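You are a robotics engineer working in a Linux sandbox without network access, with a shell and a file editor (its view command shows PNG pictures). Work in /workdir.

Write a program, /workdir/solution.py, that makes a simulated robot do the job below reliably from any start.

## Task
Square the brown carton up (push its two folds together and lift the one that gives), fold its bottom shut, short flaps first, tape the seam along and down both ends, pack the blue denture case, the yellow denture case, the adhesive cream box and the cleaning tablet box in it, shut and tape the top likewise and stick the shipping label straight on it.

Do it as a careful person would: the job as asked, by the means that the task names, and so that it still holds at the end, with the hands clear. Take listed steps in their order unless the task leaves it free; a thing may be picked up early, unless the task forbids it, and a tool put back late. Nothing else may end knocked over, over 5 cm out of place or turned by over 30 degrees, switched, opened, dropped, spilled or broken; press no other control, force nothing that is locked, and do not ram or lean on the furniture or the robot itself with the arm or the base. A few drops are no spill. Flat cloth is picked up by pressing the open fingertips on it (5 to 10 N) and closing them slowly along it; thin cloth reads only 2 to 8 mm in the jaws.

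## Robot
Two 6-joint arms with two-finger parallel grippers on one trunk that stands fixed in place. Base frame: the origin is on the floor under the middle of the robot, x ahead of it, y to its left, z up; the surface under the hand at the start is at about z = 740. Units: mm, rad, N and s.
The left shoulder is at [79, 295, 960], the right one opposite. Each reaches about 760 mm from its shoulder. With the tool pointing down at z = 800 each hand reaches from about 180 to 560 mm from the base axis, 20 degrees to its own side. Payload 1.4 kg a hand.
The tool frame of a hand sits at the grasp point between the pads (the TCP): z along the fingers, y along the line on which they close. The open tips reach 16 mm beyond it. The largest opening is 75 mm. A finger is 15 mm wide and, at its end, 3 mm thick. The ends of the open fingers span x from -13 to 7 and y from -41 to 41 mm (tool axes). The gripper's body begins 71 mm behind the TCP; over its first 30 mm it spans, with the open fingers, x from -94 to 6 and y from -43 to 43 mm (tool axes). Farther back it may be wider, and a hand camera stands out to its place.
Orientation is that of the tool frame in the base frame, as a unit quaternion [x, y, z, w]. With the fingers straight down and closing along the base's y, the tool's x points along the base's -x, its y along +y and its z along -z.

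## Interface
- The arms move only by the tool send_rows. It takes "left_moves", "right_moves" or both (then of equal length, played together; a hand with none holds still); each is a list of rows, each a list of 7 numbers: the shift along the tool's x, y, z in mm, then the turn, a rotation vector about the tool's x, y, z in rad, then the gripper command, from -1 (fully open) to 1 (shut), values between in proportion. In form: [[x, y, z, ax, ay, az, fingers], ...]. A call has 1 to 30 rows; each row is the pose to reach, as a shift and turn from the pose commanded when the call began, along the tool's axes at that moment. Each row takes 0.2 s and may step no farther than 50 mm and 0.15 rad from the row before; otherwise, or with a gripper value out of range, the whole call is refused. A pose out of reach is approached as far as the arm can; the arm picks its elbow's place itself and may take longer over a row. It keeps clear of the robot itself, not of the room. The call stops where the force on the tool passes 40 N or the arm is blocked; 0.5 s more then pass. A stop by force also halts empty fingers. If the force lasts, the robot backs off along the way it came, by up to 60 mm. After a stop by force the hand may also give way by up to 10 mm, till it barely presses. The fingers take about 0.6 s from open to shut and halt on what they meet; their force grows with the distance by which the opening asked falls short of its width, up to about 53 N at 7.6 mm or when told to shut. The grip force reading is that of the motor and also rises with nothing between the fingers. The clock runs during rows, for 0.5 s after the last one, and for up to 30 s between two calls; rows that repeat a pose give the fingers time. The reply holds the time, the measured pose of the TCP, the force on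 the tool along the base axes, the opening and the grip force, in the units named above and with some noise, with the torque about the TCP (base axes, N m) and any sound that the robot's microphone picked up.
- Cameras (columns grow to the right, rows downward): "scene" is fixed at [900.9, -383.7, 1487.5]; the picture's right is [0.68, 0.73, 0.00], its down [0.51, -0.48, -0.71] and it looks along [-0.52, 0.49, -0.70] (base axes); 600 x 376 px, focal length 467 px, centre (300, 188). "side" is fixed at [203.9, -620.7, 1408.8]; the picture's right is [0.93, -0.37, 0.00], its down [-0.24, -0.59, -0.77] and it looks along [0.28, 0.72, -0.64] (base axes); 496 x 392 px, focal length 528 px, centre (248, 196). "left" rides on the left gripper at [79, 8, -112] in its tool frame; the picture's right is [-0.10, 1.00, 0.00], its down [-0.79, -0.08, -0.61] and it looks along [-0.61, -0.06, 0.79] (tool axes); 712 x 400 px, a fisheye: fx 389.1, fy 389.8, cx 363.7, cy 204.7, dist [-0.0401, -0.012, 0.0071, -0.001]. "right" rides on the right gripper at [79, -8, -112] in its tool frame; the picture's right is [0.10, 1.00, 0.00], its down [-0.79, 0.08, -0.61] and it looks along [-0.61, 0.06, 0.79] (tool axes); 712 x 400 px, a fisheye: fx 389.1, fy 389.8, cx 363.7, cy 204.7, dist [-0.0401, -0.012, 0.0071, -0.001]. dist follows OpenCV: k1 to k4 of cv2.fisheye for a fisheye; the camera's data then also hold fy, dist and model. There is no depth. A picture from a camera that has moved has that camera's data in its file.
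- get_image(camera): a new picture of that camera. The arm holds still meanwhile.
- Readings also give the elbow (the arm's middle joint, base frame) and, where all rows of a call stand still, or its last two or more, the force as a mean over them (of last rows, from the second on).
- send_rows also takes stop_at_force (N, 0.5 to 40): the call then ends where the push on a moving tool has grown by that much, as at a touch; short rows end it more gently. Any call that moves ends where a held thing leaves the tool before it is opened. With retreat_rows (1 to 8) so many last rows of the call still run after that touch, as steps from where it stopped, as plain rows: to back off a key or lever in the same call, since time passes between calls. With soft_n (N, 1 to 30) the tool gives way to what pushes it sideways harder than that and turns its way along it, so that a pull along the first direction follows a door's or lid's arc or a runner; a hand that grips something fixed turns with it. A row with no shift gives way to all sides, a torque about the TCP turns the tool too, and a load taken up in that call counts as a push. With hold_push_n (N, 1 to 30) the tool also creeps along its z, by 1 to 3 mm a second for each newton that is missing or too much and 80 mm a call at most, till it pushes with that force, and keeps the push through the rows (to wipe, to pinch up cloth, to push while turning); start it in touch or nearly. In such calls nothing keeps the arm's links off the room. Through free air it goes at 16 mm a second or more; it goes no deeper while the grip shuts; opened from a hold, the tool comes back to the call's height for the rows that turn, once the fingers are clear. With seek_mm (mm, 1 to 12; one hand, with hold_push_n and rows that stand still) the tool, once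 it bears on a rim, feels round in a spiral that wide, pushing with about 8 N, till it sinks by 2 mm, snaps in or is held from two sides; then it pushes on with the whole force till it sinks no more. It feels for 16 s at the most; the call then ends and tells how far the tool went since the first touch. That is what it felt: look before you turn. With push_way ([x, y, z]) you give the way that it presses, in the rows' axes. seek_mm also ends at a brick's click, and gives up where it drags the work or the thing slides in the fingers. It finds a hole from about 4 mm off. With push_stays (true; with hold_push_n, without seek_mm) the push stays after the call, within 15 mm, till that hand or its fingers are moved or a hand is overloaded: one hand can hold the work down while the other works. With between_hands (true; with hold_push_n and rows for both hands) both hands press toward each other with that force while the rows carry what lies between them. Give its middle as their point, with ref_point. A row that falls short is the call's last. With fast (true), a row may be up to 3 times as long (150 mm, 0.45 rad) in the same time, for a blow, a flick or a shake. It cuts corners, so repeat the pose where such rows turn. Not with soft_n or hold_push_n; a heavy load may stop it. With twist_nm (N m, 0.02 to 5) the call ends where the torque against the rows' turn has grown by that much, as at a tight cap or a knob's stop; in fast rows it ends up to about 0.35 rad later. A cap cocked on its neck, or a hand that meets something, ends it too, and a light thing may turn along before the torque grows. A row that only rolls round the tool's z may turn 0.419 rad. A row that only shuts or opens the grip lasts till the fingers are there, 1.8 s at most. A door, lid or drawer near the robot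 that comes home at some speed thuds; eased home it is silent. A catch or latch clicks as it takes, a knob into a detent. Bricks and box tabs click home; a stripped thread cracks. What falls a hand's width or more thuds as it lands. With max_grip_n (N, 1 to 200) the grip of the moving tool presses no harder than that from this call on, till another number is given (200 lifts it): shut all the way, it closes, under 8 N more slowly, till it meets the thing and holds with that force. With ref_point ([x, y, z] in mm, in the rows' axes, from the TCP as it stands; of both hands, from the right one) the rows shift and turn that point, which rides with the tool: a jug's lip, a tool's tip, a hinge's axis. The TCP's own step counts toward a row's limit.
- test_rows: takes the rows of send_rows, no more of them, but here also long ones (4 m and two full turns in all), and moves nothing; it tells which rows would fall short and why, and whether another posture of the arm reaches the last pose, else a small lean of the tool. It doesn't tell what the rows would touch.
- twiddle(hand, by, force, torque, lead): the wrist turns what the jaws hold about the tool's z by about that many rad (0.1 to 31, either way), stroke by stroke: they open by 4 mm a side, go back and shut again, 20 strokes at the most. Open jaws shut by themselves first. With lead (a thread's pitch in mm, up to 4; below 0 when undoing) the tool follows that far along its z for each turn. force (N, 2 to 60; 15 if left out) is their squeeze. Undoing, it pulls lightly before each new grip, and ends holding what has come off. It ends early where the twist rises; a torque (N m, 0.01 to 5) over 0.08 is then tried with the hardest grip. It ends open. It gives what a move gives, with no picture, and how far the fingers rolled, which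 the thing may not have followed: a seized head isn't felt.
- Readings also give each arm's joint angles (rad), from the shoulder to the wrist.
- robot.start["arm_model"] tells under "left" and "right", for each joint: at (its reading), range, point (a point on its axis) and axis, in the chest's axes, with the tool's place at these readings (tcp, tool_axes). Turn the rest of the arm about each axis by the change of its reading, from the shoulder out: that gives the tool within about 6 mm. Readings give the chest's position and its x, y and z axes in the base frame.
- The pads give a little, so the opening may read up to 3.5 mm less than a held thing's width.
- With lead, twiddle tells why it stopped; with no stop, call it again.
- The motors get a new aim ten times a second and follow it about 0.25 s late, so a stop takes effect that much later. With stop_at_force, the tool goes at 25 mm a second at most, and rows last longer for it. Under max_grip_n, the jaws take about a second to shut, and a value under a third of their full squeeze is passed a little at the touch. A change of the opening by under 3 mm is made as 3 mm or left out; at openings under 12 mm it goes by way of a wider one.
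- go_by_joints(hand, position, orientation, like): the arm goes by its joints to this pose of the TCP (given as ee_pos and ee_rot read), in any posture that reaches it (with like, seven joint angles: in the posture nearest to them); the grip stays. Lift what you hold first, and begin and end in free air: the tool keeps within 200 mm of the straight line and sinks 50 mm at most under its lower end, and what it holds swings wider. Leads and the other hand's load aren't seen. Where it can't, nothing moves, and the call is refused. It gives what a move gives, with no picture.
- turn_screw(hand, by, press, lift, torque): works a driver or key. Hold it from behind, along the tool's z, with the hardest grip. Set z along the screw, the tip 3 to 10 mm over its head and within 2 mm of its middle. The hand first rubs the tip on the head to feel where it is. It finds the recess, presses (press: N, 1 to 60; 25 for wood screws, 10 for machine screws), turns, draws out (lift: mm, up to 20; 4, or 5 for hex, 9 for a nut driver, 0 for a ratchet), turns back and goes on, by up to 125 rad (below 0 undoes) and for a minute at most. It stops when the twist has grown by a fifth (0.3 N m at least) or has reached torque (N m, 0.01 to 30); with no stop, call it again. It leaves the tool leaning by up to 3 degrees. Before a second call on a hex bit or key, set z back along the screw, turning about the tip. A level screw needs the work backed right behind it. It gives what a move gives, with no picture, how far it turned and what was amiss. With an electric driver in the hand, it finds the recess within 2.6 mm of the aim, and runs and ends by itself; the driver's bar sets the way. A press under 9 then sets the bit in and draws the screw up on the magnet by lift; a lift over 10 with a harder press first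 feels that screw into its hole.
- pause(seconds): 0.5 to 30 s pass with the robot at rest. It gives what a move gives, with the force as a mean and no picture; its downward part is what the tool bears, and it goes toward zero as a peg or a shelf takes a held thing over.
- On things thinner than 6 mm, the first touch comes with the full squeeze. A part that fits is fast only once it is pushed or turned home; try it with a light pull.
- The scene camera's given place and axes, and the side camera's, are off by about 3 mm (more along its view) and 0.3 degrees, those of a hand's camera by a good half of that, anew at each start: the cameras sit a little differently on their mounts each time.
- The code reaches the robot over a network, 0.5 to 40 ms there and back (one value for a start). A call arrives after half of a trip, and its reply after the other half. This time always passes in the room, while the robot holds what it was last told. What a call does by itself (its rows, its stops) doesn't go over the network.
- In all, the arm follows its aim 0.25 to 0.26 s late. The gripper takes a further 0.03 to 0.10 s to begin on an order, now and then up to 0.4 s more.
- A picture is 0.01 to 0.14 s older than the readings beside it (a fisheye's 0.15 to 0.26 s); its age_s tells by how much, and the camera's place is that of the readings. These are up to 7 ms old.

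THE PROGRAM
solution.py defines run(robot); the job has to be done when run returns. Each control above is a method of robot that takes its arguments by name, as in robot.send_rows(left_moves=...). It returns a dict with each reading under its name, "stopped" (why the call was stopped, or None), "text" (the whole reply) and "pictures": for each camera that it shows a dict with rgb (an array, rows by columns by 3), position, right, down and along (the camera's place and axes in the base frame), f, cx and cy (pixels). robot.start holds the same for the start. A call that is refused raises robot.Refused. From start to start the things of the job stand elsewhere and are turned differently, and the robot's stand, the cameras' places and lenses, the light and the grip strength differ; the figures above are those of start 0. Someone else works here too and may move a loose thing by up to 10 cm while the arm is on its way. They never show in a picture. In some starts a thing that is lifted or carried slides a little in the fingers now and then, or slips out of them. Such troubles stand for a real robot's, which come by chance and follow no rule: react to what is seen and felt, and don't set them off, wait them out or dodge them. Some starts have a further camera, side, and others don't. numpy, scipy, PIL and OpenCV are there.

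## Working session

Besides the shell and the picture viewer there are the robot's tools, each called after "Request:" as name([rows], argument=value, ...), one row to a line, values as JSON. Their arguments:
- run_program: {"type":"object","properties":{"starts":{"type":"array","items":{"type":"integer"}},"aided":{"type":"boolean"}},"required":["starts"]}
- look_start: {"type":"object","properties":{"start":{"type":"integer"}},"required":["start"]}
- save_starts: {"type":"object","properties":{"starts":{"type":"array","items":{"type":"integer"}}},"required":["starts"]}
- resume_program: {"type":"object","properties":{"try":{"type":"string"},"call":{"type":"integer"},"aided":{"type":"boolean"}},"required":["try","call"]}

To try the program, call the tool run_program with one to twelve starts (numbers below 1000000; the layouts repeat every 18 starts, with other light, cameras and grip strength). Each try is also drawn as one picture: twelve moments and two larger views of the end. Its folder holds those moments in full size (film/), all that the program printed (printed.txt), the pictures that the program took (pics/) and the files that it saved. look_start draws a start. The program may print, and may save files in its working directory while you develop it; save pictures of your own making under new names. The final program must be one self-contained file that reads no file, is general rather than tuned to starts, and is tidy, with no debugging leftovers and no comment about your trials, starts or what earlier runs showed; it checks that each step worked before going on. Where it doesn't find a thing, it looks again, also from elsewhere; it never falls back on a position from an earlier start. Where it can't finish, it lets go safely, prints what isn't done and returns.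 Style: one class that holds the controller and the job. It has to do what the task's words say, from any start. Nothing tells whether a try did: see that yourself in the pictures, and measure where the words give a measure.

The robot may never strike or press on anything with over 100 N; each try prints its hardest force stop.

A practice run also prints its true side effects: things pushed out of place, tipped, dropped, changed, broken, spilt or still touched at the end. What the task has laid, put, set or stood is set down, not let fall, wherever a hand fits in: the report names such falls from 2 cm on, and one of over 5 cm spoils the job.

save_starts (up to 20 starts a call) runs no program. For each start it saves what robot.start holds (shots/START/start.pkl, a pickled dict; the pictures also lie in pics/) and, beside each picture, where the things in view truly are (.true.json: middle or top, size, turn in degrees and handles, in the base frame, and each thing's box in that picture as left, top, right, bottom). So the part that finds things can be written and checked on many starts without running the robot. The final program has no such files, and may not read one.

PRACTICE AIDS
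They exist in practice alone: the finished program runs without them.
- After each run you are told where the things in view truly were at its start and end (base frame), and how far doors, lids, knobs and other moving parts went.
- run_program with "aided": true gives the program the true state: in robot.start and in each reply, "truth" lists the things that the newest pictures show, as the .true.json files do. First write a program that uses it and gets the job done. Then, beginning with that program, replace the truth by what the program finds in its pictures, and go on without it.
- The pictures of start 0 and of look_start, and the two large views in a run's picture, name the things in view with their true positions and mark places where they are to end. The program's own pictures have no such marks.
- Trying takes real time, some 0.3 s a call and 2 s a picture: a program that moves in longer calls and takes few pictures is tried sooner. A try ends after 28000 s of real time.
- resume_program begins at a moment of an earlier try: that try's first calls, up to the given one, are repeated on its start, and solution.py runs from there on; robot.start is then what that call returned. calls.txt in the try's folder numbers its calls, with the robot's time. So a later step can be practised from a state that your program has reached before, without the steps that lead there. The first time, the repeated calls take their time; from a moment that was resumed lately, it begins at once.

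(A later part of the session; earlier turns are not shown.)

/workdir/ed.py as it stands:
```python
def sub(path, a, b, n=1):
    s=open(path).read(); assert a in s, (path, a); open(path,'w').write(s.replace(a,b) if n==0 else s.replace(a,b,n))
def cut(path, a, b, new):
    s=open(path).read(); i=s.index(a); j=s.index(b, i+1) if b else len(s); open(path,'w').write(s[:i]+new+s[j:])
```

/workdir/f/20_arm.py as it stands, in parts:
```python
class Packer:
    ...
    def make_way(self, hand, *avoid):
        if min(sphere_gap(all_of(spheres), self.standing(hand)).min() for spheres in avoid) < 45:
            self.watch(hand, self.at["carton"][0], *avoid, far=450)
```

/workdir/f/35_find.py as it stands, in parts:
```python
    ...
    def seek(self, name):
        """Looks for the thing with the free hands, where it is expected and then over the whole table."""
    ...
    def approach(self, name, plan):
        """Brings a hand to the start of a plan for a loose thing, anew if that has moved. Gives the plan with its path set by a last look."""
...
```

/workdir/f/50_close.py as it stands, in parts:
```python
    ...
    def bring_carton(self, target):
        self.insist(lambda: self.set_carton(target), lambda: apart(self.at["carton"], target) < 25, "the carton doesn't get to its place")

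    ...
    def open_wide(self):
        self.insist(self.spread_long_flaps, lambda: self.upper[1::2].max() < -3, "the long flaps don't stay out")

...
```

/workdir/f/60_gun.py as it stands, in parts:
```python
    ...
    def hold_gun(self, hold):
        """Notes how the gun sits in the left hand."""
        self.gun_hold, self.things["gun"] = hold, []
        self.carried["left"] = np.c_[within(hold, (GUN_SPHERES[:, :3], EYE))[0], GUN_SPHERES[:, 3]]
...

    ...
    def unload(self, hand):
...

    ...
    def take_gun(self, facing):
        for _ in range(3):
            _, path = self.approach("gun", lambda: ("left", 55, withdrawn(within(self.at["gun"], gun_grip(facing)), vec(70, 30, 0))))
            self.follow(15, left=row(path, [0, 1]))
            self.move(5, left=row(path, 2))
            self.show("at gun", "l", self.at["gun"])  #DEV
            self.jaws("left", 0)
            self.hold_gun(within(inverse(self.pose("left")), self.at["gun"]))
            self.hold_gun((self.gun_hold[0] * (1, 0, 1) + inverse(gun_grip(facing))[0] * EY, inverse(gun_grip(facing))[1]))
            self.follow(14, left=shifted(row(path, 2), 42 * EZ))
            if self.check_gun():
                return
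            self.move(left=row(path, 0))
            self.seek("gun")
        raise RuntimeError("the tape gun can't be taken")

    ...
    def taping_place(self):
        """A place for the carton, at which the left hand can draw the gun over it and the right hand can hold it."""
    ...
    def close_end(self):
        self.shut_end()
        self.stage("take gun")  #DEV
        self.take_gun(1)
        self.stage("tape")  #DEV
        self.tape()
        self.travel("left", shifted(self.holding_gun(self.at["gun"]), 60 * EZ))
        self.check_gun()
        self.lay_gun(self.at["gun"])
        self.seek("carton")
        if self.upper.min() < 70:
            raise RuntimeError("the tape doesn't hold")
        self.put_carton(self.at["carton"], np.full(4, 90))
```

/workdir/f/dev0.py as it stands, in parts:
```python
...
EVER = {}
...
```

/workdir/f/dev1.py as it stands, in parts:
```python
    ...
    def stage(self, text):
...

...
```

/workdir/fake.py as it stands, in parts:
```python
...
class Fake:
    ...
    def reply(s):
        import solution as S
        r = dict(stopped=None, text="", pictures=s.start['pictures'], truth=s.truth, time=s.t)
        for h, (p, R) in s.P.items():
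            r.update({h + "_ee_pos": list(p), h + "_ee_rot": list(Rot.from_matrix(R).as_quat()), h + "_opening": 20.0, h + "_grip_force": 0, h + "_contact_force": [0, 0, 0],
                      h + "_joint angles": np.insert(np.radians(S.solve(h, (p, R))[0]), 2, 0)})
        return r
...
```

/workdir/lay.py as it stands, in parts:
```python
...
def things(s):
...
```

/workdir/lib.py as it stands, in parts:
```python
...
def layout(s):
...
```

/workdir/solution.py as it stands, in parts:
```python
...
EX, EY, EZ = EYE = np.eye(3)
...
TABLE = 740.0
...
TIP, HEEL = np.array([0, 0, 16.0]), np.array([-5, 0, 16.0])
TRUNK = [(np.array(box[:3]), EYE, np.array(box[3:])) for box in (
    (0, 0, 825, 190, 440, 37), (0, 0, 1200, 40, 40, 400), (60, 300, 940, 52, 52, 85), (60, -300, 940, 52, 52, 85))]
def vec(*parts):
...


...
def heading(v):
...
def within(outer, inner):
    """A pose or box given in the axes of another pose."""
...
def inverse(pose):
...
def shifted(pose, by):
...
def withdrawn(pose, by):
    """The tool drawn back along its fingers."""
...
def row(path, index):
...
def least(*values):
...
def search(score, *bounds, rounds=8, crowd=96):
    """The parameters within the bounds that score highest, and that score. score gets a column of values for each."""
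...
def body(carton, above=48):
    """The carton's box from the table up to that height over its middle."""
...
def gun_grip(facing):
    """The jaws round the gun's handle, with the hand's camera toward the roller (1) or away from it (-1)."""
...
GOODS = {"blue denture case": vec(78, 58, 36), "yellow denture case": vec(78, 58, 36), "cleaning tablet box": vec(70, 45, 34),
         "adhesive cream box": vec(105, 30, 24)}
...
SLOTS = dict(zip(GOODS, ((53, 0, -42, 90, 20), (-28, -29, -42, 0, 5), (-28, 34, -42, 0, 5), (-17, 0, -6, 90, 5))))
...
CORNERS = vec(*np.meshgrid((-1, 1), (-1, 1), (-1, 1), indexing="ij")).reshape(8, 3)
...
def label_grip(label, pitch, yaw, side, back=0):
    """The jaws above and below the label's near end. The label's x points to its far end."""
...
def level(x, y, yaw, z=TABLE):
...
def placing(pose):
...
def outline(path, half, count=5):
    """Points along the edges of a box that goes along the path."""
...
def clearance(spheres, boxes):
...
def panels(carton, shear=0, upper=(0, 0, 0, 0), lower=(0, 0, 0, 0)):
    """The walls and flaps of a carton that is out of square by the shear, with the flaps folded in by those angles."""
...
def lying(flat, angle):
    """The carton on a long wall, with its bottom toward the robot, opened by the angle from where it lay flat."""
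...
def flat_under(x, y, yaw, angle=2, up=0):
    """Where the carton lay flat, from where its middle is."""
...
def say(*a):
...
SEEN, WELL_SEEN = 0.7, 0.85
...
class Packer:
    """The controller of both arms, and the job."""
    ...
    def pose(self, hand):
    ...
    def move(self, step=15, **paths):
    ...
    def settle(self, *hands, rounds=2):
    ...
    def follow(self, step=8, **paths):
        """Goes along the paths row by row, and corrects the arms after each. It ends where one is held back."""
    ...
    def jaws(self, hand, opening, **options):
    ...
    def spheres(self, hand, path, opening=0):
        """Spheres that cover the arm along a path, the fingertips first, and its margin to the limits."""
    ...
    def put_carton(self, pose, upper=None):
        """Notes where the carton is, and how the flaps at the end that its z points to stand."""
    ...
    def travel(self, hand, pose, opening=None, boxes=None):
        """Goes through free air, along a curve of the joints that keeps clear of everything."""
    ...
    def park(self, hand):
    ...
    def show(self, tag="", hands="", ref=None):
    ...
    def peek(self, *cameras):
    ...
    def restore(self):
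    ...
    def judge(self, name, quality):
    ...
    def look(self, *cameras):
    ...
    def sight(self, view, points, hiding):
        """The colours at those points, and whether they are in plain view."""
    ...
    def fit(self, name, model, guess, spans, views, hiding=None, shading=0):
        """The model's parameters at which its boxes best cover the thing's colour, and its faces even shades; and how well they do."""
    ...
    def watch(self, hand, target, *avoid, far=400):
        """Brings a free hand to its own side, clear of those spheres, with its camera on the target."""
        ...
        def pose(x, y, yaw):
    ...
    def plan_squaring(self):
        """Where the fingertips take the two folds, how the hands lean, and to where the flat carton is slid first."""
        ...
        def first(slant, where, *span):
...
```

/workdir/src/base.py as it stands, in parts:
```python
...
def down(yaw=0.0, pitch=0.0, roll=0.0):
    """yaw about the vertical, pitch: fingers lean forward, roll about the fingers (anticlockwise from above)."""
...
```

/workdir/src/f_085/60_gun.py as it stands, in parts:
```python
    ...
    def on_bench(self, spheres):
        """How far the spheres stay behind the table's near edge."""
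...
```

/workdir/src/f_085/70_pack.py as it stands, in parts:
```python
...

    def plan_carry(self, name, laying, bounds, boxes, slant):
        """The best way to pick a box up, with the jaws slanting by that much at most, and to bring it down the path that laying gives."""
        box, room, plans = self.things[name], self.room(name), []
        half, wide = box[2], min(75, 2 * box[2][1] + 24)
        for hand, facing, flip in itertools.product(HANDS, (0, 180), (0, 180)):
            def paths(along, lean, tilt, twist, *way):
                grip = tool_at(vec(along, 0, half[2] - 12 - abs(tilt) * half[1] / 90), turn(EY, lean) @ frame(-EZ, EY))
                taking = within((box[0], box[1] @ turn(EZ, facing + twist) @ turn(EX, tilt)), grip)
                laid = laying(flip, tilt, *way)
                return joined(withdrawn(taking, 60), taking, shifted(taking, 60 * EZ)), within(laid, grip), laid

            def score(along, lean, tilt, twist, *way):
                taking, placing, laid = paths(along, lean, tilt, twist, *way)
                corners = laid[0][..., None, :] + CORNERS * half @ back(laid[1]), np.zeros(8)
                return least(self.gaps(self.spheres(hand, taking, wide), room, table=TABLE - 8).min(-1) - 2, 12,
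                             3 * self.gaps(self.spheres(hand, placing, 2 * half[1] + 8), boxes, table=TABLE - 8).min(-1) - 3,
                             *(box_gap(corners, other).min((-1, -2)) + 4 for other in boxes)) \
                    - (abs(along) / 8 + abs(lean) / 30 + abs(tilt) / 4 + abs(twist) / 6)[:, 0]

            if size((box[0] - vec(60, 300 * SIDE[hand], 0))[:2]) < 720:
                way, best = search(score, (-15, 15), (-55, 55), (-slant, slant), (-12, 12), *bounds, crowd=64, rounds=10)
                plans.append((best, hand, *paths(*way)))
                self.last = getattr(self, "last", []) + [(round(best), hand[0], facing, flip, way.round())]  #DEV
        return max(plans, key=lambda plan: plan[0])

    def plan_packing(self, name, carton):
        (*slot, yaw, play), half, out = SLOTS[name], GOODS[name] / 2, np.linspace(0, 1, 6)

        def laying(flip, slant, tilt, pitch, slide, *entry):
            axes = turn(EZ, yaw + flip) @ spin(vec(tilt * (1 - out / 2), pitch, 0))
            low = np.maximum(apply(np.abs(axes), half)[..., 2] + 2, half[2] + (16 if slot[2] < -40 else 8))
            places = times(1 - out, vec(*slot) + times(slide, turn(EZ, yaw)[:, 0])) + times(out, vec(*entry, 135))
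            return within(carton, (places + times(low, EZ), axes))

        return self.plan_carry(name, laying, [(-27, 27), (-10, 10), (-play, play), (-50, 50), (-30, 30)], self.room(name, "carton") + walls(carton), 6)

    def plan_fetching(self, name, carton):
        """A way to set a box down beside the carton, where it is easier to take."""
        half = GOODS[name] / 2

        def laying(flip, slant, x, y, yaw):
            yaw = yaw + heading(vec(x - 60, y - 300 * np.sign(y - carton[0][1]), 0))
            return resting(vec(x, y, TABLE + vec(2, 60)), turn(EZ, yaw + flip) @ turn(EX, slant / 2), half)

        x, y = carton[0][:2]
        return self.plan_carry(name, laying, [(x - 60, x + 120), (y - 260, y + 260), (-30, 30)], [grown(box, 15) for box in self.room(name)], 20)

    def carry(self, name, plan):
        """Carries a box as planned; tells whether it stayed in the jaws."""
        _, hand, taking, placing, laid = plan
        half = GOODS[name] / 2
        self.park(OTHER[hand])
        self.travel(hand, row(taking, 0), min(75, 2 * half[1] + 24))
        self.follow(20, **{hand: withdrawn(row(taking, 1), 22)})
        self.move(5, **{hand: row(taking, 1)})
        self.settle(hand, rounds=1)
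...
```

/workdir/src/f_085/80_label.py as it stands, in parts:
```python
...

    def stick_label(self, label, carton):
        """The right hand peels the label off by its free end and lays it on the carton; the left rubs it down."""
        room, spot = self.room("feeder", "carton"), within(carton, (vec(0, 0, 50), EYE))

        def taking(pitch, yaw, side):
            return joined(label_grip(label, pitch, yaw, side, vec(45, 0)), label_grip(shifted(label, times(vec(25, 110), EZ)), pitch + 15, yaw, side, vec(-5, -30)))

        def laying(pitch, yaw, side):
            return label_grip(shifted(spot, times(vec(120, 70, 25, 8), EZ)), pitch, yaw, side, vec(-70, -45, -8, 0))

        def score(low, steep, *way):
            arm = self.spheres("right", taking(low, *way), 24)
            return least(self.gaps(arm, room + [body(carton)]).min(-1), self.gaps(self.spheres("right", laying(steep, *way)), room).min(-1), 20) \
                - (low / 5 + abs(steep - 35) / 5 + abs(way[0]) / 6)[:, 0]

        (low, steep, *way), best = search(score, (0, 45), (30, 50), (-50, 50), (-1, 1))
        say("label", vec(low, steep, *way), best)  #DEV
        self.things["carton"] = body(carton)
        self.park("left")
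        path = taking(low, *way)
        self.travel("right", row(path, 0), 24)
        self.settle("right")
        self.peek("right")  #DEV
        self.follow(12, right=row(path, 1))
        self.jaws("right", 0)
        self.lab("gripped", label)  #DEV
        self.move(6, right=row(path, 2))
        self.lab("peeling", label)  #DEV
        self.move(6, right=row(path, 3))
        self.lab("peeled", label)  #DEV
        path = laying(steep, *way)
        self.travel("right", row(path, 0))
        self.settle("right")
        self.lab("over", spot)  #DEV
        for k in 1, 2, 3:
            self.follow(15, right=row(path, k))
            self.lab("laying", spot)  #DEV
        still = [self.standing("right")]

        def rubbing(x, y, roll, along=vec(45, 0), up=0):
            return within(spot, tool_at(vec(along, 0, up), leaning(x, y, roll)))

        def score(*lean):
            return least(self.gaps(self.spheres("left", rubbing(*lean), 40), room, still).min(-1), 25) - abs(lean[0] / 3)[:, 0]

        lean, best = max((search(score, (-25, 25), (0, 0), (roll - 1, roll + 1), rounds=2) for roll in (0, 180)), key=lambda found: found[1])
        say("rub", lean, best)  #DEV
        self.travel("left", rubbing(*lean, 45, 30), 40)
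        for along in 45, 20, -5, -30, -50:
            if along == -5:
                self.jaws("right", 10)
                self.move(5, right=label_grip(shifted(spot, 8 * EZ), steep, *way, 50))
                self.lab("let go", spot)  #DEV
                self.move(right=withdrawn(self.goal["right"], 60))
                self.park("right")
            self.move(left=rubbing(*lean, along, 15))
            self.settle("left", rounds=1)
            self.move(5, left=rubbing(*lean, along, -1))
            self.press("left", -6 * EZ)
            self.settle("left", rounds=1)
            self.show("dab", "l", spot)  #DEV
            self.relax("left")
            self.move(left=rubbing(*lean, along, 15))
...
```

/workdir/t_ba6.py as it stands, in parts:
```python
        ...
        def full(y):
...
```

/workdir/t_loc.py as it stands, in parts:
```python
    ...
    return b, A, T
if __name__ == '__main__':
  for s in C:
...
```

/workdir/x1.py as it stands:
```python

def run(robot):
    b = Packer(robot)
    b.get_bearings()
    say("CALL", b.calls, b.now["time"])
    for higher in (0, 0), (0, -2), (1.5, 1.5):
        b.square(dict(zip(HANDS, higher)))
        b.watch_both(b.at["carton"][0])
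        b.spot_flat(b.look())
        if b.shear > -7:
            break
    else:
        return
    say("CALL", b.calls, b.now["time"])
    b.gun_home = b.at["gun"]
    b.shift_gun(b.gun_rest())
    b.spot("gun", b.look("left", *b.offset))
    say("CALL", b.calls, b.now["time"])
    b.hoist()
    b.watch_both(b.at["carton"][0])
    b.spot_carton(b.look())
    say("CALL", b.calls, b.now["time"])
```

```bash
cd /workdir; grep -h "at gun" runs/07[28]*/dbg.txt runs/085*/dbg.txt | sed 's/.*|//' ; cat > t_x.py <<'EOF'
from ed import *
p = 'f/60_gun.py'
cut(p, '            self.hold_gun(within(inverse(self.pose', '            self.follow(14, left=shifted(row(path, 2), 42', '''            self.hold_gun(shifted(inverse(gun_grip(facing)), (self.pose("left")[0] - self.goal["left"][0]) * EZ))
''')
p = 'f/70_pack.py'
sub(p, 'box, room, plans = self.things[name], self.room(name), []', 'box, room, plans = self.things[name][0], self.room(name), []')
sub(p, '''plans.append((best, hand, *paths(*way)))
                self.last = getattr(self, "last", []) + [(round(best), hand[0], facing, flip, way.round())]  #DEV
        return max(plans, key=lambda plan: plan[0])''', '''plans.append((hand, wide, *paths(*way), best))
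        return max(plans, key=lambda plan: plan[-1])''')
sub(p, '''    def plan_carry(''', '''    def packing_place(self):
        """A place for the open carton between the arms, and away from the goods."""
        others = self.room("carton")[len(TRUNK):]

        def score(x, y, yaw):
            rim = outline(level(x, y, yaw, TABLE + 84), vec(97, 80, 84))
            return least(clearance(rim, TRUNK), self.on_bench(rim) + 25, 20) + least(clearance(rim, others), 70) / 2 \\
                - (np.hypot(x - 340, y - 50) / 6 + abs(yaw - 39) / 2)[:, 0]

        return level(*search(score, (300, 480), (-60, 260), (20, 60))[0], self.at["carton"][0][2])

    def plan_carry(''')
sub(p, '''    def plan_packing(self, name, carton):
        (*slot, yaw, play), half, out = SLOTS[name], GOODS[name] / 2, np.linspace(0, 1, 6)''', '''    def plan_packing(self, name):
        carton, (*slot, yaw, play), half, out = self.at["carton"], SLOTS[name], GOODS[name] / 2, np.linspace(0, 1, 6)''')
sub(p, '''    def plan_fetching(self, name, carton):''', '''    def plan_fetching(self, name):''')
sub(p, '''        half = GOODS[name] / 2

        def laying(flip, slant, x''', '''        carton, half = self.at["carton"], GOODS[name] / 2

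        def laying(flip, slant, x''')
cut(p, '    def carry(', None, '''    def plan_box(self, name, needed):
        """The way into the carton if it scores as needed, else perhaps one to a better place; and which of them it is."""
        *plan, score = self.plan_packing(name)
        say("plan", name, plan[0], score)  #DEV
        if score < needed:
            *other, easier = self.plan_fetching(name)
            say("fetch", other[0], easier)  #DEV
            if easier > score + 3:
                return *other, False
        return *plan, True

    def carry(self, name, needed):
        """Takes a box to the carton, or to a better place; tells whether it is packed."""
        hand, taking, setting, laid, packing = self.approach(name, lambda: self.plan_box(name, needed))
        half, carton = GOODS[name] / 2, self.at["carton"]
        self.follow(20, **{hand: withdrawn(row(taking, 1), vec(55, 22))})
        self.move(5, **{hand: row(taking, 1)})
        self.settle(hand, rounds=1)
        self.show("at " + name, hand[0], self.at[name])  #DEV
        width = self.jaws(hand, 0, max_grip_n=12)
        say("width", width, self.now[hand + "_grip_force"])  #DEV
        if not 2 * half[2] - 6 < width < 2 * half[1] + 9:
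            self.jaws(hand, 75, max_grip_n=200)
            self.move(**{hand: row(taking, 0)})
            return False
        self.things[name] = []
        self.carried[hand] = np.c_[within(within(inverse(row(setting, 0)), row(laid, 0)), (CORNERS * (half - 8), EYE))[0], np.full(8, 12)]
        self.move(**{hand: row(taking, 2)})
        if self.now[hand + "_opening"] > 15:
            self.travel(hand, row(setting, -1))
        held = self.now[hand + "_opening"] > 15
        if held:
            self.settle(hand, rounds=1)
            if packing:
                setting = shifted(setting, self.seen_shift(self.look(hand)))
            self.follow(30, **{hand: row(setting, slice(-1, -4, -1))})
            self.move(9, **{hand: row(setting, 0)})
            self.show("down", hand[0], carton)  #DEV
            self.peek(hand); say("     item", (EVER[name]["centre"] - row(laid, 0)[0]) @ carton[1], EVER[name]["tilt"])  #DEV
            self.at[name] = level(*placing(row(laid, 0)))
        self.jaws(hand, 2 * half[1] + 8, max_grip_n=200)
        if held:
            self.move(12, **{hand: setting})
        self.unload(hand)
        return held and packing

    def seen_shift(self, views):
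        """How far from its noted place these views show the carton."""
        def model(x, y):
            return panels(shifted(self.at["carton"], vec(x, y, 0)), self.shear, self.upper, self.lower)

        shift, quality = self.fit("carton", model, (0, 0), (8, 8), views)
        say("  shift", shift, "q%d" % (100 * quality)); self.judge("carton", quality)  #DEV
        return vec(*shift, 0) * (quality > SEEN) * 0

    def pack(self):
        self.bring_carton(self.packing_place())
        self.open_wide()
        for name in GOODS:
            for needed in -2, -6, -12, -20, -20:
                self.stage(name)  #DEV
                if self.carry(name, needed):
                    break
                self.seek(name)
            else:
                raise RuntimeError(f"the {name} can't be taken")
            self.seek("carton")
            say("  inside", *(((EVER[n]["centre"] - self.at["carton"][0]) @ self.at["carton"][1]).round() for n in GOODS), [round(EVER[n]["tilt"]) for n in GOODS])  #DEV
''')
sub(p, 'taking, placing, laid = paths', 'taking, setting, laid = paths'); sub(p, 'self.spheres(hand, placing, ', 'self.spheres(hand, setting, ')

p = 'f/80_label.py'
cut(p, '    def stick_label(', '        def taking(', '''    def plan_labelling(self, spot):
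        """The right hand's ways to take the label by its free end and to lay it on the spot."""
        label, room = self.at["label"], self.room("label", "carton")

''')
sub(p, 'vec(120, 70, 25, 8), EZ)), pitch, yaw, side, vec(-70, -45, -8, 0))', 'vec(120, 70, 25, 8, 8), EZ)), pitch, yaw, side, vec(-70, -45, -8, 0, 50))')
sub(p, 'room + [body(carton)]', 'self.room("label")')
cut(p, '        self.things["carton"] = body(carton)', '        self.follow(12, right=row(path, 1))', '''        return "right", 24, taking(low, *way), laying(steep, *way)

    def stick_label(self):
        """The right hand peels the label off and lays it on the carton; the left rubs it down."""
        self.stage("label")  #DEV
        room, spot = self.room("carton"), within(self.at["carton"], (vec(0, 0, 50), EYE))
        _, path, laying = self.approach("label", lambda: self.plan_labelling(spot))
        self.move(right=row(path, 0))
        self.settle("right")
''')
sub(p, ', label)  #DEV', ', self.at["label"])  #DEV', 0)
sub(p, '''        path = laying(steep, *way)
        self.travel("right", row(path, 0))''', '''        self.make_way("left", self.spheres("right", laying))
        self.travel("right", row(laying, 0))''')
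sub(p, 'self.follow(15, right=row(path, k))', 'self.follow(15, right=row(laying, k))')
sub(p, 'label_grip(shifted(spot, 8 * EZ), steep, *way, 50)', 'row(laying, 4)')
sub(p, 'self.park("right")', 'self.watch("right", spot[0], self.spheres("left", rubbing(*lean, vec(20, -50)), 40))')
sub(p, 'self.park("left")', 'self.seek("carton")')
open('f/85_job.py', 'w').write('''
    # The job

    def steps(self):
        return {"finding the things": self.get_bearings, "squaring the carton": self.square_up, "laying the tape gun ready": self.ready_gun,
                "standing the carton on end": self.stand_up, "setting it in place": lambda: self.bring_carton(self.taping_place()),
                "shutting and taping its bottom": self.close_end, "turning it over": self.turn_over, "packing": self.pack,
                "shutting and taping its top": self.close_end, "sticking the label on": self.stick_label, "putting the tape gun back": self.return_gun}
''')
open('x1.py', 'w').write('''

def run(robot):
    if "SAVED" in globals():
        b = Packer.__new__(Packer); b.restore(); b.robot, b.now = robot, {**b.was, **robot.start}
    else:
        b = Packer(robot)
    try:
        for step in list(b.steps().values())[FIRST:LAST]:
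            step()
        b.stage("END")
    except RuntimeError as trouble:
        b.stage("FAILED " + str(trouble)); print(trouble)
''')
EOF
python3 t_x.py; cat > r.sh <<'EOF'
#!/bin/bash
# r.sh first last [run call] : dev build of the job's steps first..last-1
cd /workdir; ./m.sh x1.py $3 $4; echo "FIRST, LAST = $1, $2" >> solution.py
EOF
chmod +x r.sh; ./r.sh 0 11; cat > t_dry.py <<'EOF'
"""Plans the whole job on true layouts, with an ideal robot and perfect sight."""
from lib import *
import time
def dry(s, first=1, last=11):
    b = layout(s); r = b.robot
    b.spot = lambda *a: True; b.look = lambda *a: [None] * 2; b.seen_shift = lambda v: np.zeros(3)
    def spot_carton(v): return True
    b.spot_carton = spot_carton; b.fit = lambda name, model, guess, *a: (vec(*guess), 1); b.show = b.lab = b.peek = lambda *a: None
    def square(h):
        flat = flat_under(*b.at['carton'][0][:2], heading(-b.at['carton'][1][:, 2])); _, place, slide, _ = b.plan_squaring(flat); b.shear = 0
        b.put_carton(lying(within(place, (-slide * EY, EYE)), 90))
    b.square = square
    for n in GOODS: S.EVER[n] = dict(centre=np.zeros(3), tilt=0)
    b.point = lambda hand, spot=TIP: within(b.goal[hand], (spot, EYE))[0]; b.behind = lambda h: 0; b.correct = lambda h: None; b.press = lambda *a: None
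    try:
        for step in list(b.steps().values())[first:last]: step()
    except RuntimeError as e: print('FAIL', e)
    return b
if __name__ == '__main__':
    for s in map(int, sys.argv[1:]):
        t = time.time(); print('start', s); b = dry(s); print(round(time.time() - t), 's real', round(b.robot.t), 's sim')
EOF
sed -i 's/_opening": 20.0/_opening": 31.0/' fake.py; python3 t_dry.py 5 2>&1 | grep -v "STAGE\|inside\|item\|width\|held" | cut -c1-150
```

```text
l [-61. -14. -20.] e [-1.  2.  3.] 0 F [ 0.  0. -1.]
l [-62. -16. -20.] e [-2.  1.  3.] 0 F [ 0. -1. -1.]
l [-64. -15. -15.] e [-4.  1.  8.] 1 F [ 1. -1. -4.]
l [-61. -16. -12.] e [-1.  1. 11.] 1 F [ 1.  0. -6.]
l [-60. -16. -13.] e [ 0.  1. 10.] 0 F [ 0. -1. -5.]
start 5
Traceback (most recent call last):
  File "/workdir/t_dry.py", line 21, in <module>
    t = time.time(); print('start', s); b = dry(s); print(round(time.time() - t), 's real', round(b.robot.t), 's sim')
                                            ~~~^^^
  File "/workdir/t_dry.py", line 5, in dry
    b = layout(s); r = b.robot
  File "/workdir/lib.py", line 53, in layout
    b.put_flat(flat, 2)
    ^^^^^^^^^^
AttributeError: 'Packer' object has no attribute 'put_flat'
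```

```bash
cd /workdir; sed -i 's/b.put_flat(flat, 2)/b.put_carton(lying(flat, 2))/' lib.py; python3 t_dry.py 5 2>&1 | grep -v "STAGE\|inside\|item\|width\|held" | cut -c1-150
```

```text
start 5
squaring [-24.9   0.    0.  100.2  12.1 -22.6  20.3  20.1] 12.0
gun rest [-30.6 261.6 -45.8] 27.7
hoist left 1 [ 34.9 -26.7  -2.5  85.7  -1.1] 9.4
hoist right -1 [34.4 51.4  0.1 91.1 -8.2] 8.5
station [376.1   4.2  20.3] 30.8
set [376.1   4.2  20.3] right 21.6
pair left [-14.7  -0.1   0.9] 19.6
pair right [48.4  0.1 -0.4] 18.8
pair left [-14.8  -0.4   1. ] 19.6
pair right [48.1 -0.5 -0.4] 18.8
pair left [  -4.4  -28.2 -113.6   -2.7    4.1] 12.1
pair right [ 18.1   8.8 104.7   3.3  19.8] 13.3
pair left [  -4.   -31.1 -115.4   -9.4    9.8] 11.3
pair right [ 17.7   7.6 151.6 -10.8   9.1] 13.0
station [376.1   4.2  20.3] 30.8
long [ 73.7 -74.9 -28.9   1.   20.8] 14.7
second [ -2.2  13.1 -22.   -4.4  -7.7   7.2] 13.2
travel left -15 [17. 34. 53. 47. 42. 41. 31.]
TAPED     False
pinch 20.3 [378.8  49.2  20.4  58.5 150.6  43.6 112.3] 34.6
pinch 20.4 [359.6   8.6  15.   58.6 156.9  46.  114.6] 29.6
set [356.2  44.6  26.4] left 24.9
pair left [0.1 0.  0.6] 20.0
pair right [33.  -0.2 -0.2] 19.2
pair left [0.2 0.  0.2] 20.0
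pair right [33.   0.1 -0.3] 19.2
plan blue denture case left 9.7
plan yellow denture case left -9.7
fetch left -11.3
plan cleaning tablet box right 4.6
plan adhesive cream box right 11.7
pair left [ -7.4 -14.5 -97.1  -6.6  -7.9] 14.4
pair right [ 16.2   6.  138.9  -8.9  19.7] 11.9
pair left [ -6.6 -16.3 -98.  -10.2  -6.7] 14.1
pair right [ 16.5   6.9 142.1 -11.3  19. ] 12.0
station [411.3  30.9  23.1] 38.8
long [ 75.  -47.3 -28.6   1.9  35.7] 0.4
second [  0.   13.  -24.7  35.2 -21.7   4.7] 12.6
TAPED     False
label [26.8 35.   2.8  0.7] 14.2
rub [-4.2  0.  -1. ] 17.9
104 s real 865 s sim
```

```bash
cd /workdir; mkdir -p dry; cat > dry.sh <<'EOF'
#!/bin/bash
# dry.sh first last layouts... : plans offline in a copy, output in dry/N.txt
cd /workdir; rm -rf /tmp/dry; mkdir -p /tmp/dry; cp solution.py lib.py fake.py t_dry.py bench.pkl /tmp/dry; ln -s /workdir/shots /tmp/dry/shots; cd /tmp/dry
a=$1; b=$2; shift; shift
echo $@ | tr ' ' '\n' | OMP_NUM_THREADS=1 OPENBLAS_NUM_THREADS=1 xargs -P ${P:-2} -I{} sh -c "nice python3 -c 'from t_dry import *; dry({}, $a, $b)' > /workdir/dry/{}.txt 2>&1"
EOF
chmod +x dry.sh; (P=1 nohup ./dry.sh 1 11 $(seq 0 17) >/dev/null 2>&1 &); sleep 2
```

```text
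(no output)
```

Request:
run_program(starts=[19,23,24,26], aided=true)

```text
start 19: the program ran to its end; ended at 821 s after 593 calls; force stops 0; side effects: pk upper is still touched; picture: runs/086_start19/film.png
truly, at the start (base frame, mm): blue denture case middle [654.0, 243.0, 758.0], turned -100.0 degrees; brown carton inside top [388.0, 163.0, 813.0], turned -74.0 degrees; yellow denture case middle [638.0, 110.0, 758.0], turned -86.0 degrees; adhesive cream box middle [358.0, -191.0, 752.0], turned -176.0 degrees; cleaning tablet box middle [685.0, -70.0, 757.0], turned 149.0 degrees; shipping label middle [636.0, -207.0, 815.0], turned -104.0 degrees; brown carton left bottom flap middle [344.0, 177.0, 748.0], turned to 0.0 degrees (shut 90.0, open 0.0); brown carton front bottom flap middle [348.0, 152.0, 742.0], turned to 0.0 degrees (shut 90.0, open 0.0); brown carton left wall middle [421.0, 199.0, 748.0], turned to 2.0 degrees (shut 90.0, open 0.0); brown carton left top flap middle [498.0, 220.0, 748.0], turned to 0.0 degrees (shut 90.0, open 0.0); brown carton front top flap middle [509.0, 197.0, 742.0], turned to 0.0 degrees (shut 90.0, open 0.0); brown carton back bottom flap middle [385.0, 17.0, 751.0], turned to 0.0 degrees (shut 90.0, open 0.0); brown carton back wall middle [466.0, 40.0, 751.0], turned to 178.0 degrees (shut 90.0, open 0.0); brown carton right bottom flap middle [396.0, -6.0, 744.0], turned to -0.0 degrees (shut 90.0, open 0.0); brown carton right wall middle [473.0, 15.0, 744.0], turned to 2.0 degrees (shut 90.0, open 0.0); brown carton back top flap middle [547.0, 63.0, 751.0], turned to 0.0 degrees (shut 90.0, open 0.0)
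truly, at the end (base frame, mm): brown carton middle [373.0, 89.0, 790.0], turned 39.0 degrees; blue denture case middle [446.0, 100.0, 975.0], turned 141.0 degrees; brown carton inside top [419.0, 34.0, 748.0], turned 39.0 degrees; yellow denture case middle [638.0, 110.0, 758.0], turned -86.0 degrees; adhesive cream box middle [358.0, -191.0, 752.0], turned -176.0 degrees; cleaning tablet box middle [685.0, -70.0, 757.0], turned 149.0 degrees; shipping label middle [636.0, -207.0, 815.0], turned -104.0 degrees; brown carton front top flap middle [367.0, 97.0, 872.0], turned to -15.5 degrees (shut 90.0, open 0.0); brown carton right top flap middle [494.0, 96.0, 870.0], turned to 0.0 degrees (shut 90.0, open 0.0); brown carton left top flap middle [345.0, -27.0, 870.0], turned to 1.2 degrees (shut 90.0, open 0.0); brown carton back top flap middle [471.0, -28.0, 873.0], turned to -14.6 degrees (shut 90.0, open 0.0); brown carton right wall middle [494.0, 96.0, 790.0], turned to 89.2 degrees (shut 90.0, open 0.0); brown carton left wall middle [345.0, -27.0, 790.0], turned to 89.2 degrees (shut 90.0, open 0.0); brown carton back wall middle [466.0, -21.0, 790.0], turned to 90.8 degrees (shut 90.0, open 0.0); brown carton right bottom flap middle [467.0, 73.0, 746.0], turned to 89.8 degrees (shut 90.0, open 0.0); brown carton front bottom flap middle [396.0, 62.0, 742.0], turned to 90.2 degrees (shut 90.0, open 0.0)
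truly, parts that move: brown carton left bottom flap turns from 90 (shut) to 0 (open) degrees: 0 at the start, 0 to 120 on the way, 89.8 at the end; brown carton front bottom flap turns from 90 (shut) to 0 (open) degrees: 0 at the start, -40.8 to 90.3 on the way, 90.2 at the end; brown carton left wall turns from 90 (shut) to 0 (open) degrees: 2 at the start, 2 to 135 on the way, 89.2 at the end; brown carton left top flap turns from 90 (shut) to 0 (open) degrees: 0 at the start, 0 to 1.2 on the way, 1.2 at the end; brown carton front top flap turns from 90 (shut) to 0 (open) degrees: 0 at the start, -41 to 1.3 on the way, -15.5 at the end; brown carton back bottom flap turns from 90 (shut) to 0 (open) degrees: 0 at the start, -40 to 90 on the way, 89.9 at the end; brown carton back wall turns from 90 (shut) to 0 (open) degrees: 178 at the start, 45 to 178 on the way, 90.8 at the end; brown carton right bottom flap turns from 90 (shut) to 0 (open) degrees: -0 at the start, -0 to 126.5 on the way, 89.8 at the end
the left arm is stopped on its way

start 23: the program ran to its end; ended at 753 s after 557 calls; force stops 0; side effects: pk upper is still touched; picture: runs/086_start23/film.png
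truly, at the start (base frame, mm): blue denture case middle [568.0, 219.0, 758.0], turned -82.0 degrees; brown carton inside top [348.0, 178.0, 813.0], turned -86.0 degrees; yellow denture case middle [569.0, 85.0, 758.0], turned 11.0 degrees; adhesive cream box middle [366.0, -171.0, 752.0], turned 144.0 degrees; cleaning tablet box middle [573.0, -31.0, 757.0], turned -102.0 degrees; shipping label middle [530.0, -160.0, 815.0], turned -86.0 degrees; brown carton left bottom flap middle [308.0, 200.0, 748.0], turned to 0.0 degrees (shut 90.0, open 0.0); brown carton left wall middle [388.0, 206.0, 748.0], turned to 2.0 degrees (shut 90.0, open 0.0); brown carton front bottom flap middle [306.0, 175.0, 742.0], turned to 0.0 degrees (shut 90.0, open 0.0); brown carton left top flap middle [468.0, 212.0, 748.0], turned to 0.0 degrees (shut 90.0, open 0.0); brown carton front top flap middle [474.0, 187.0, 742.0], turned to 0.0 degrees (shut 90.0, open 0.0); red tape gun middle [418.0, 396.0, 769.0], turned 9.0 degrees; brown carton back bottom flap middle [316.0, 35.0, 751.0], turned to 0.0 degrees (shut 90.0, open 0.0); brown carton back wall middle [400.0, 41.0, 751.0], turned to 178.0 degrees (shut 90.0, open 0.0); brown carton right bottom flap middle [322.0, 11.0, 744.0], turned to -0.0 degrees (shut 90.0, open 0.0); brown carton right wall middle [402.0, 16.0, 744.0], turned to 2.0 degrees (shut 90.0, open 0.0)
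truly, at the end (base frame, mm): brown carton middle [310.0, 106.0, 790.0], turned 39.0 degrees; blue denture case middle [415.0, 82.0, 1017.0], turned -45.0 degrees; brown carton inside top [356.0, 50.0, 748.0], turned 39.0 degrees; yellow denture case middle [569.0, 85.0, 758.0], turned 11.0 degrees; adhesive cream box middle [366.0, -171.0, 752.0], turned 144.0 degrees; cleaning tablet box middle [573.0, -31.0, 757.0], turned -102.0 degrees; shipping label middle [530.0, -160.0, 815.0], turned -86.0 degrees; brown carton right top flap middle [431.0, 112.0, 870.0], turned to 0.0 degrees (shut 90.0, open 0.0); brown carton back top flap middle [407.0, -12.0, 874.0], turned to -14.7 degrees (shut 90.0, open 0.0); brown carton front top flap middle [304.0, 114.0, 872.0], turned to -14.9 degrees (shut 90.0, open 0.0); brown carton right wall middle [431.0, 112.0, 790.0], turned to 89.6 degrees (shut 90.0, open 0.0); brown carton back wall middle [402.0, -5.0, 791.0], turned to 90.4 degrees (shut 90.0, open 0.0); brown carton left top flap middle [281.0, -10.0, 870.0], turned to 1.1 degrees (shut 90.0, open 0.0); brown carton right bottom flap middle [404.0, 89.0, 746.0], turned to 89.8 degrees (shut 90.0, open 0.0); brown carton back bottom flap middle [379.0, 23.0, 742.0], turned to 89.6 degrees (shut 90.0, open 0.0); brown carton left wall middle [281.0, -11.0, 790.0], turned to 89.6 degrees (shut 90.0, open 0.0)
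truly, parts that move: brown carton left bottom flap turns from 90 (shut) to 0 (open) degrees: 0 at the start, 0 to 123.7 on the way, 89.8 at the end; brown carton left wall turns from 90 (shut) to 0 (open) degrees: 2 at the start, 2 to 135 on the way, 89.6 at the end; brown carton front bottom flap turns from 90 (shut) to 0 (open) degrees: 0 at the start, -40.6 to 90.3 on the way, 90.2 at the end; brown carton left top flap turns from 90 (shut) to 0 (open) degrees: 0 at the start, 0 to 1.1 on the way, 1.1 at the end; brown carton front top flap turns from 90 (shut) to 0 (open) degrees: 0 at the start, -41.6 to 2.3 on the way, -14.9 at the end; brown carton back bottom flap turns from 90 (shut) to 0 (open) degrees: 0 at the start, -40.2 to 89.7 on the way, 89.6 at the end; brown carton back wall turns from 90 (shut) to 0 (open) degrees: 178 at the start, 45 to 178 on the way, 90.4 at the end; brown carton right bottom flap turns from 90 (shut) to 0 (open) degrees: -0 at the start, -0 to 125.7 on the way, 89.8 at the end
the left arm is stopped on its way

start 24: the program ran to its end; ended at 1323 s after 990 calls; force stops 0; side effects: pk tablets was dropped, not set down; picture: runs/086_start24/film.png
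truly, at the start (base frame, mm): blue denture case middle [552.0, 335.0, 758.0], turned -96.0 degrees; brown carton inside top [327.0, 265.0, 813.0], turned -93.0 degrees; yellow denture case middle [540.0, 86.0, 758.0], turned -99.0 degrees; adhesive cream box middle [329.0, -118.0, 752.0], turned 128.0 degrees; cleaning tablet box middle [440.0, -116.0, 757.0], turned -7.0 degrees; shipping label middle [540.0, -62.0, 815.0], turned -80.0 degrees; brown carton left bottom flap middle [290.0, 293.0, 748.0], turned to 0.0 degrees (shut 90.0, open 0.0); brown carton front bottom flap middle [285.0, 268.0, 742.0], turned to 0.0 degrees (shut 90.0, open 0.0); brown carton left wall middle [370.0, 288.0, 748.0], turned to 2.0 degrees (shut 90.0, open 0.0); brown carton left top flap middle [450.0, 283.0, 748.0], turned to 0.0 degrees (shut 90.0, open 0.0); brown carton back bottom flap middle [277.0, 128.0, 751.0], turned to 0.0 degrees (shut 90.0, open 0.0); brown carton front top flap middle [452.0, 258.0, 742.0], turned to 0.0 degrees (shut 90.0, open 0.0); brown carton back wall middle [360.0, 123.0, 751.0], turned to 178.0 degrees (shut 90.0, open 0.0); brown carton right bottom flap middle [279.0, 103.0, 744.0], turned to -0.0 degrees (shut 90.0, open 0.0); brown carton right wall middle [359.0, 98.0, 744.0], turned to 2.0 degrees (shut 90.0, open 0.0); red tape gun middle [382.0, 508.0, 769.0], turned 8.0 degrees
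truly, at the end (base frame, mm): brown carton middle [371.0, 112.0, 790.0], turned 23.0 degrees; shipping label middle [401.0, 45.0, 840.0], turned -67.0 degrees; red tape gun middle [385.0, 509.0, 769.0], turned 8.0 degrees; brown carton left top flap middle [343.0, 22.0, 834.0], turned to 89.9 degrees (shut 90.0, open 0.0); brown carton back top flap middle [414.0, 13.0, 838.0], turned to 90.1 degrees (shut 90.0, open 0.0); brown carton left wall middle [310.0, 8.0, 790.0], turned to 89.5 degrees (shut 90.0, open 0.0); brown carton front top flap middle [384.0, 79.0, 838.0], turned to 90.3 degrees (shut 90.0, open 0.0); brown carton back wall middle [427.0, -20.0, 790.0], turned to 90.5 degrees (shut 90.0, open 0.0); brown carton right top flap middle [455.0, 70.0, 834.0], turned to 89.9 degrees (shut 90.0, open 0.0); brown carton right wall middle [488.0, 84.0, 790.0], turned to 89.5 degrees (shut 90.0, open 0.0); label feeder middle [566.0, -57.0, 777.0], turned -80.0 degrees; door lever middle [9.0, 619.0, 1021.0], turned to -0.0 degrees (shut 0.0, open 40.0); carton leaflet middle [712.0, 315.0, 873.0], turned -87.0 degrees
truly, parts that move: brown carton left bottom flap turns from 90 (shut) to 0 (open) degrees: 0 at the start, 0 to 123.9 on the way, 89.7 at the end; brown carton front bottom flap turns from 90 (shut) to 0 (open) degrees: 0 at the start, -40.5 to 90.4 on the way, 90 at the end; brown carton left wall turns from 90 (shut) to 0 (open) degrees: 2 at the start, 2 to 135 on the way, 89.5 at the end; brown carton left top flap turns from 90 (shut) to 0 (open) degrees: 0 at the start, 0 to 125 on the way, 89.9 at the end; brown carton back bottom flap turns from 90 (shut) to 0 (open) degrees: 0 at the start, -41.1 to 90.3 on the way, 90 at the end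; brown carton front top flap turns from 90 (shut) to 0 (open) degrees: 0 at the start, -40.9 to 90.4 on the way, 90.3 at the end; brown carton back wall turns from 90 (shut) to 0 (open) degrees: 178 at the start, 45 to 178 on the way, 90.5 at the end; brown carton right bottom flap turns from 90 (shut) to 0 (open) degrees: -0 at the start, -0 to 126.2 on the way, 89.7 at the end

start 26: the program ran to its end; ended at 777 s after 570 calls; force stops 0; side effects: pk upper is still touched; picture: runs/086_start26/film.png
truly, at the start (base frame, mm): blue denture case middle [607.0, 265.0, 758.0], turned -104.0 degrees; brown carton inside top [358.0, 228.0, 813.0], turned -87.0 degrees; yellow denture case middle [599.0, 162.0, 758.0], turned -87.0 degrees; adhesive cream box middle [420.0, -134.0, 752.0], turned -11.0 degrees; cleaning tablet box middle [599.0, 31.0, 757.0], turned -82.0 degrees; shipping label middle [543.0, -112.0, 815.0], turned -110.0 degrees; brown carton left bottom flap middle [319.0, 252.0, 748.0], turned to 0.0 degrees (shut 90.0, open 0.0); brown carton front bottom flap middle [316.0, 226.0, 742.0], turned to 0.0 degrees (shut 90.0, open 0.0); brown carton left wall middle [399.0, 255.0, 748.0], turned to 2.0 degrees (shut 90.0, open 0.0); brown carton back bottom flap middle [323.0, 87.0, 751.0], turned to 0.0 degrees (shut 90.0, open 0.0); brown carton left top flap middle [479.0, 259.0, 748.0], turned to 0.0 degrees (shut 90.0, open 0.0); brown carton back wall middle [407.0, 90.0, 751.0], turned to 178.0 degrees (shut 90.0, open 0.0); brown carton front top flap middle [484.0, 234.0, 742.0], turned to 0.0 degrees (shut 90.0, open 0.0); brown carton right bottom flap middle [328.0, 62.0, 744.0], turned to -0.0 degrees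 (shut 90.0, open 0.0); brown carton right wall middle [408.0, 65.0, 744.0], turned to 2.0 degrees (shut 90.0, open 0.0); brown carton back top flap middle [490.0, 94.0, 751.0], turned to 0.0 degrees (shut 90.0, open 0.0)
truly, at the end (base frame, mm): brown carton middle [345.0, 144.0, 790.0], turned 39.0 degrees; blue denture case middle [438.0, 127.0, 972.0], turned -44.0 degrees; brown carton inside top [390.0, 88.0, 748.0], turned 39.0 degrees; yellow denture case middle [599.0, 162.0, 758.0], turned -87.0 degrees; adhesive cream box middle [420.0, -134.0, 752.0], turned -11.0 degrees; cleaning tablet box middle [599.0, 31.0, 757.0], turned -82.0 degrees; shipping label middle [543.0, -112.0, 815.0], turned -110.0 degrees; brown carton right top flap middle [466.0, 150.0, 870.0], turned to 0.0 degrees (shut 90.0, open 0.0); brown carton back top flap middle [443.0, 27.0, 873.0], turned to -15.1 degrees (shut 90.0, open 0.0); brown carton front top flap middle [339.0, 151.0, 872.0], turned to -14.8 degrees (shut 90.0, open 0.0); brown carton left top flap middle [316.0, 28.0, 870.0], turned to 1.1 degrees (shut 90.0, open 0.0); brown carton right wall middle [466.0, 150.0, 790.0], turned to 89.0 degrees (shut 90.0, open 0.0); brown carton back wall middle [437.0, 34.0, 791.0], turned to 91.0 degrees (shut 90.0, open 0.0); brown carton right bottom flap middle [439.0, 127.0, 746.0], turned to 89.8 degrees (shut 90.0, open 0.0); brown carton left wall middle [316.0, 28.0, 790.0], turned to 89.0 degrees (shut 90.0, open 0.0); brown carton front bottom flap middle [367.0, 116.0, 742.0], turned to 90.2 degrees (shut 90.0, open 0.0)
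truly, parts that move: brown carton left bottom flap turns from 90 (shut) to 0 (open) degrees: 0 at the start, 0 to 121.6 on the way, 89.8 at the end; brown carton front bottom flap turns from 90 (shut) to 0 (open) degrees: 0 at the start, -40.9 to 90.4 on the way, 90.2 at the end; brown carton left wall turns from 90 (shut) to 0 (open) degrees: 2 at the start, 2 to 135 on the way, 89 at the end; brown carton back bottom flap turns from 90 (shut) to 0 (open) degrees: 0 at the start, -40.2 to 89.8 on the way, 89.7 at the end; brown carton left top flap turns from 90 (shut) to 0 (open) degrees: 0 at the start, 0 to 1.2 on the way, 1.1 at the end; brown carton back wall turns from 90 (shut) to 0 (open) degrees: 178 at the start, 45 to 178 on the way, 91 at the end; brown carton front top flap turns from 90 (shut) to 0 (open) degrees: 0 at the start, -41 to 2.6 on the way, -14.8 at the end; brown carton right bottom flap turns from 90 (shut) to 0 (open) degrees: -0 at the start, -0 to 122 on the way, 89.8 at the end
the left arm is stopped on its way
```

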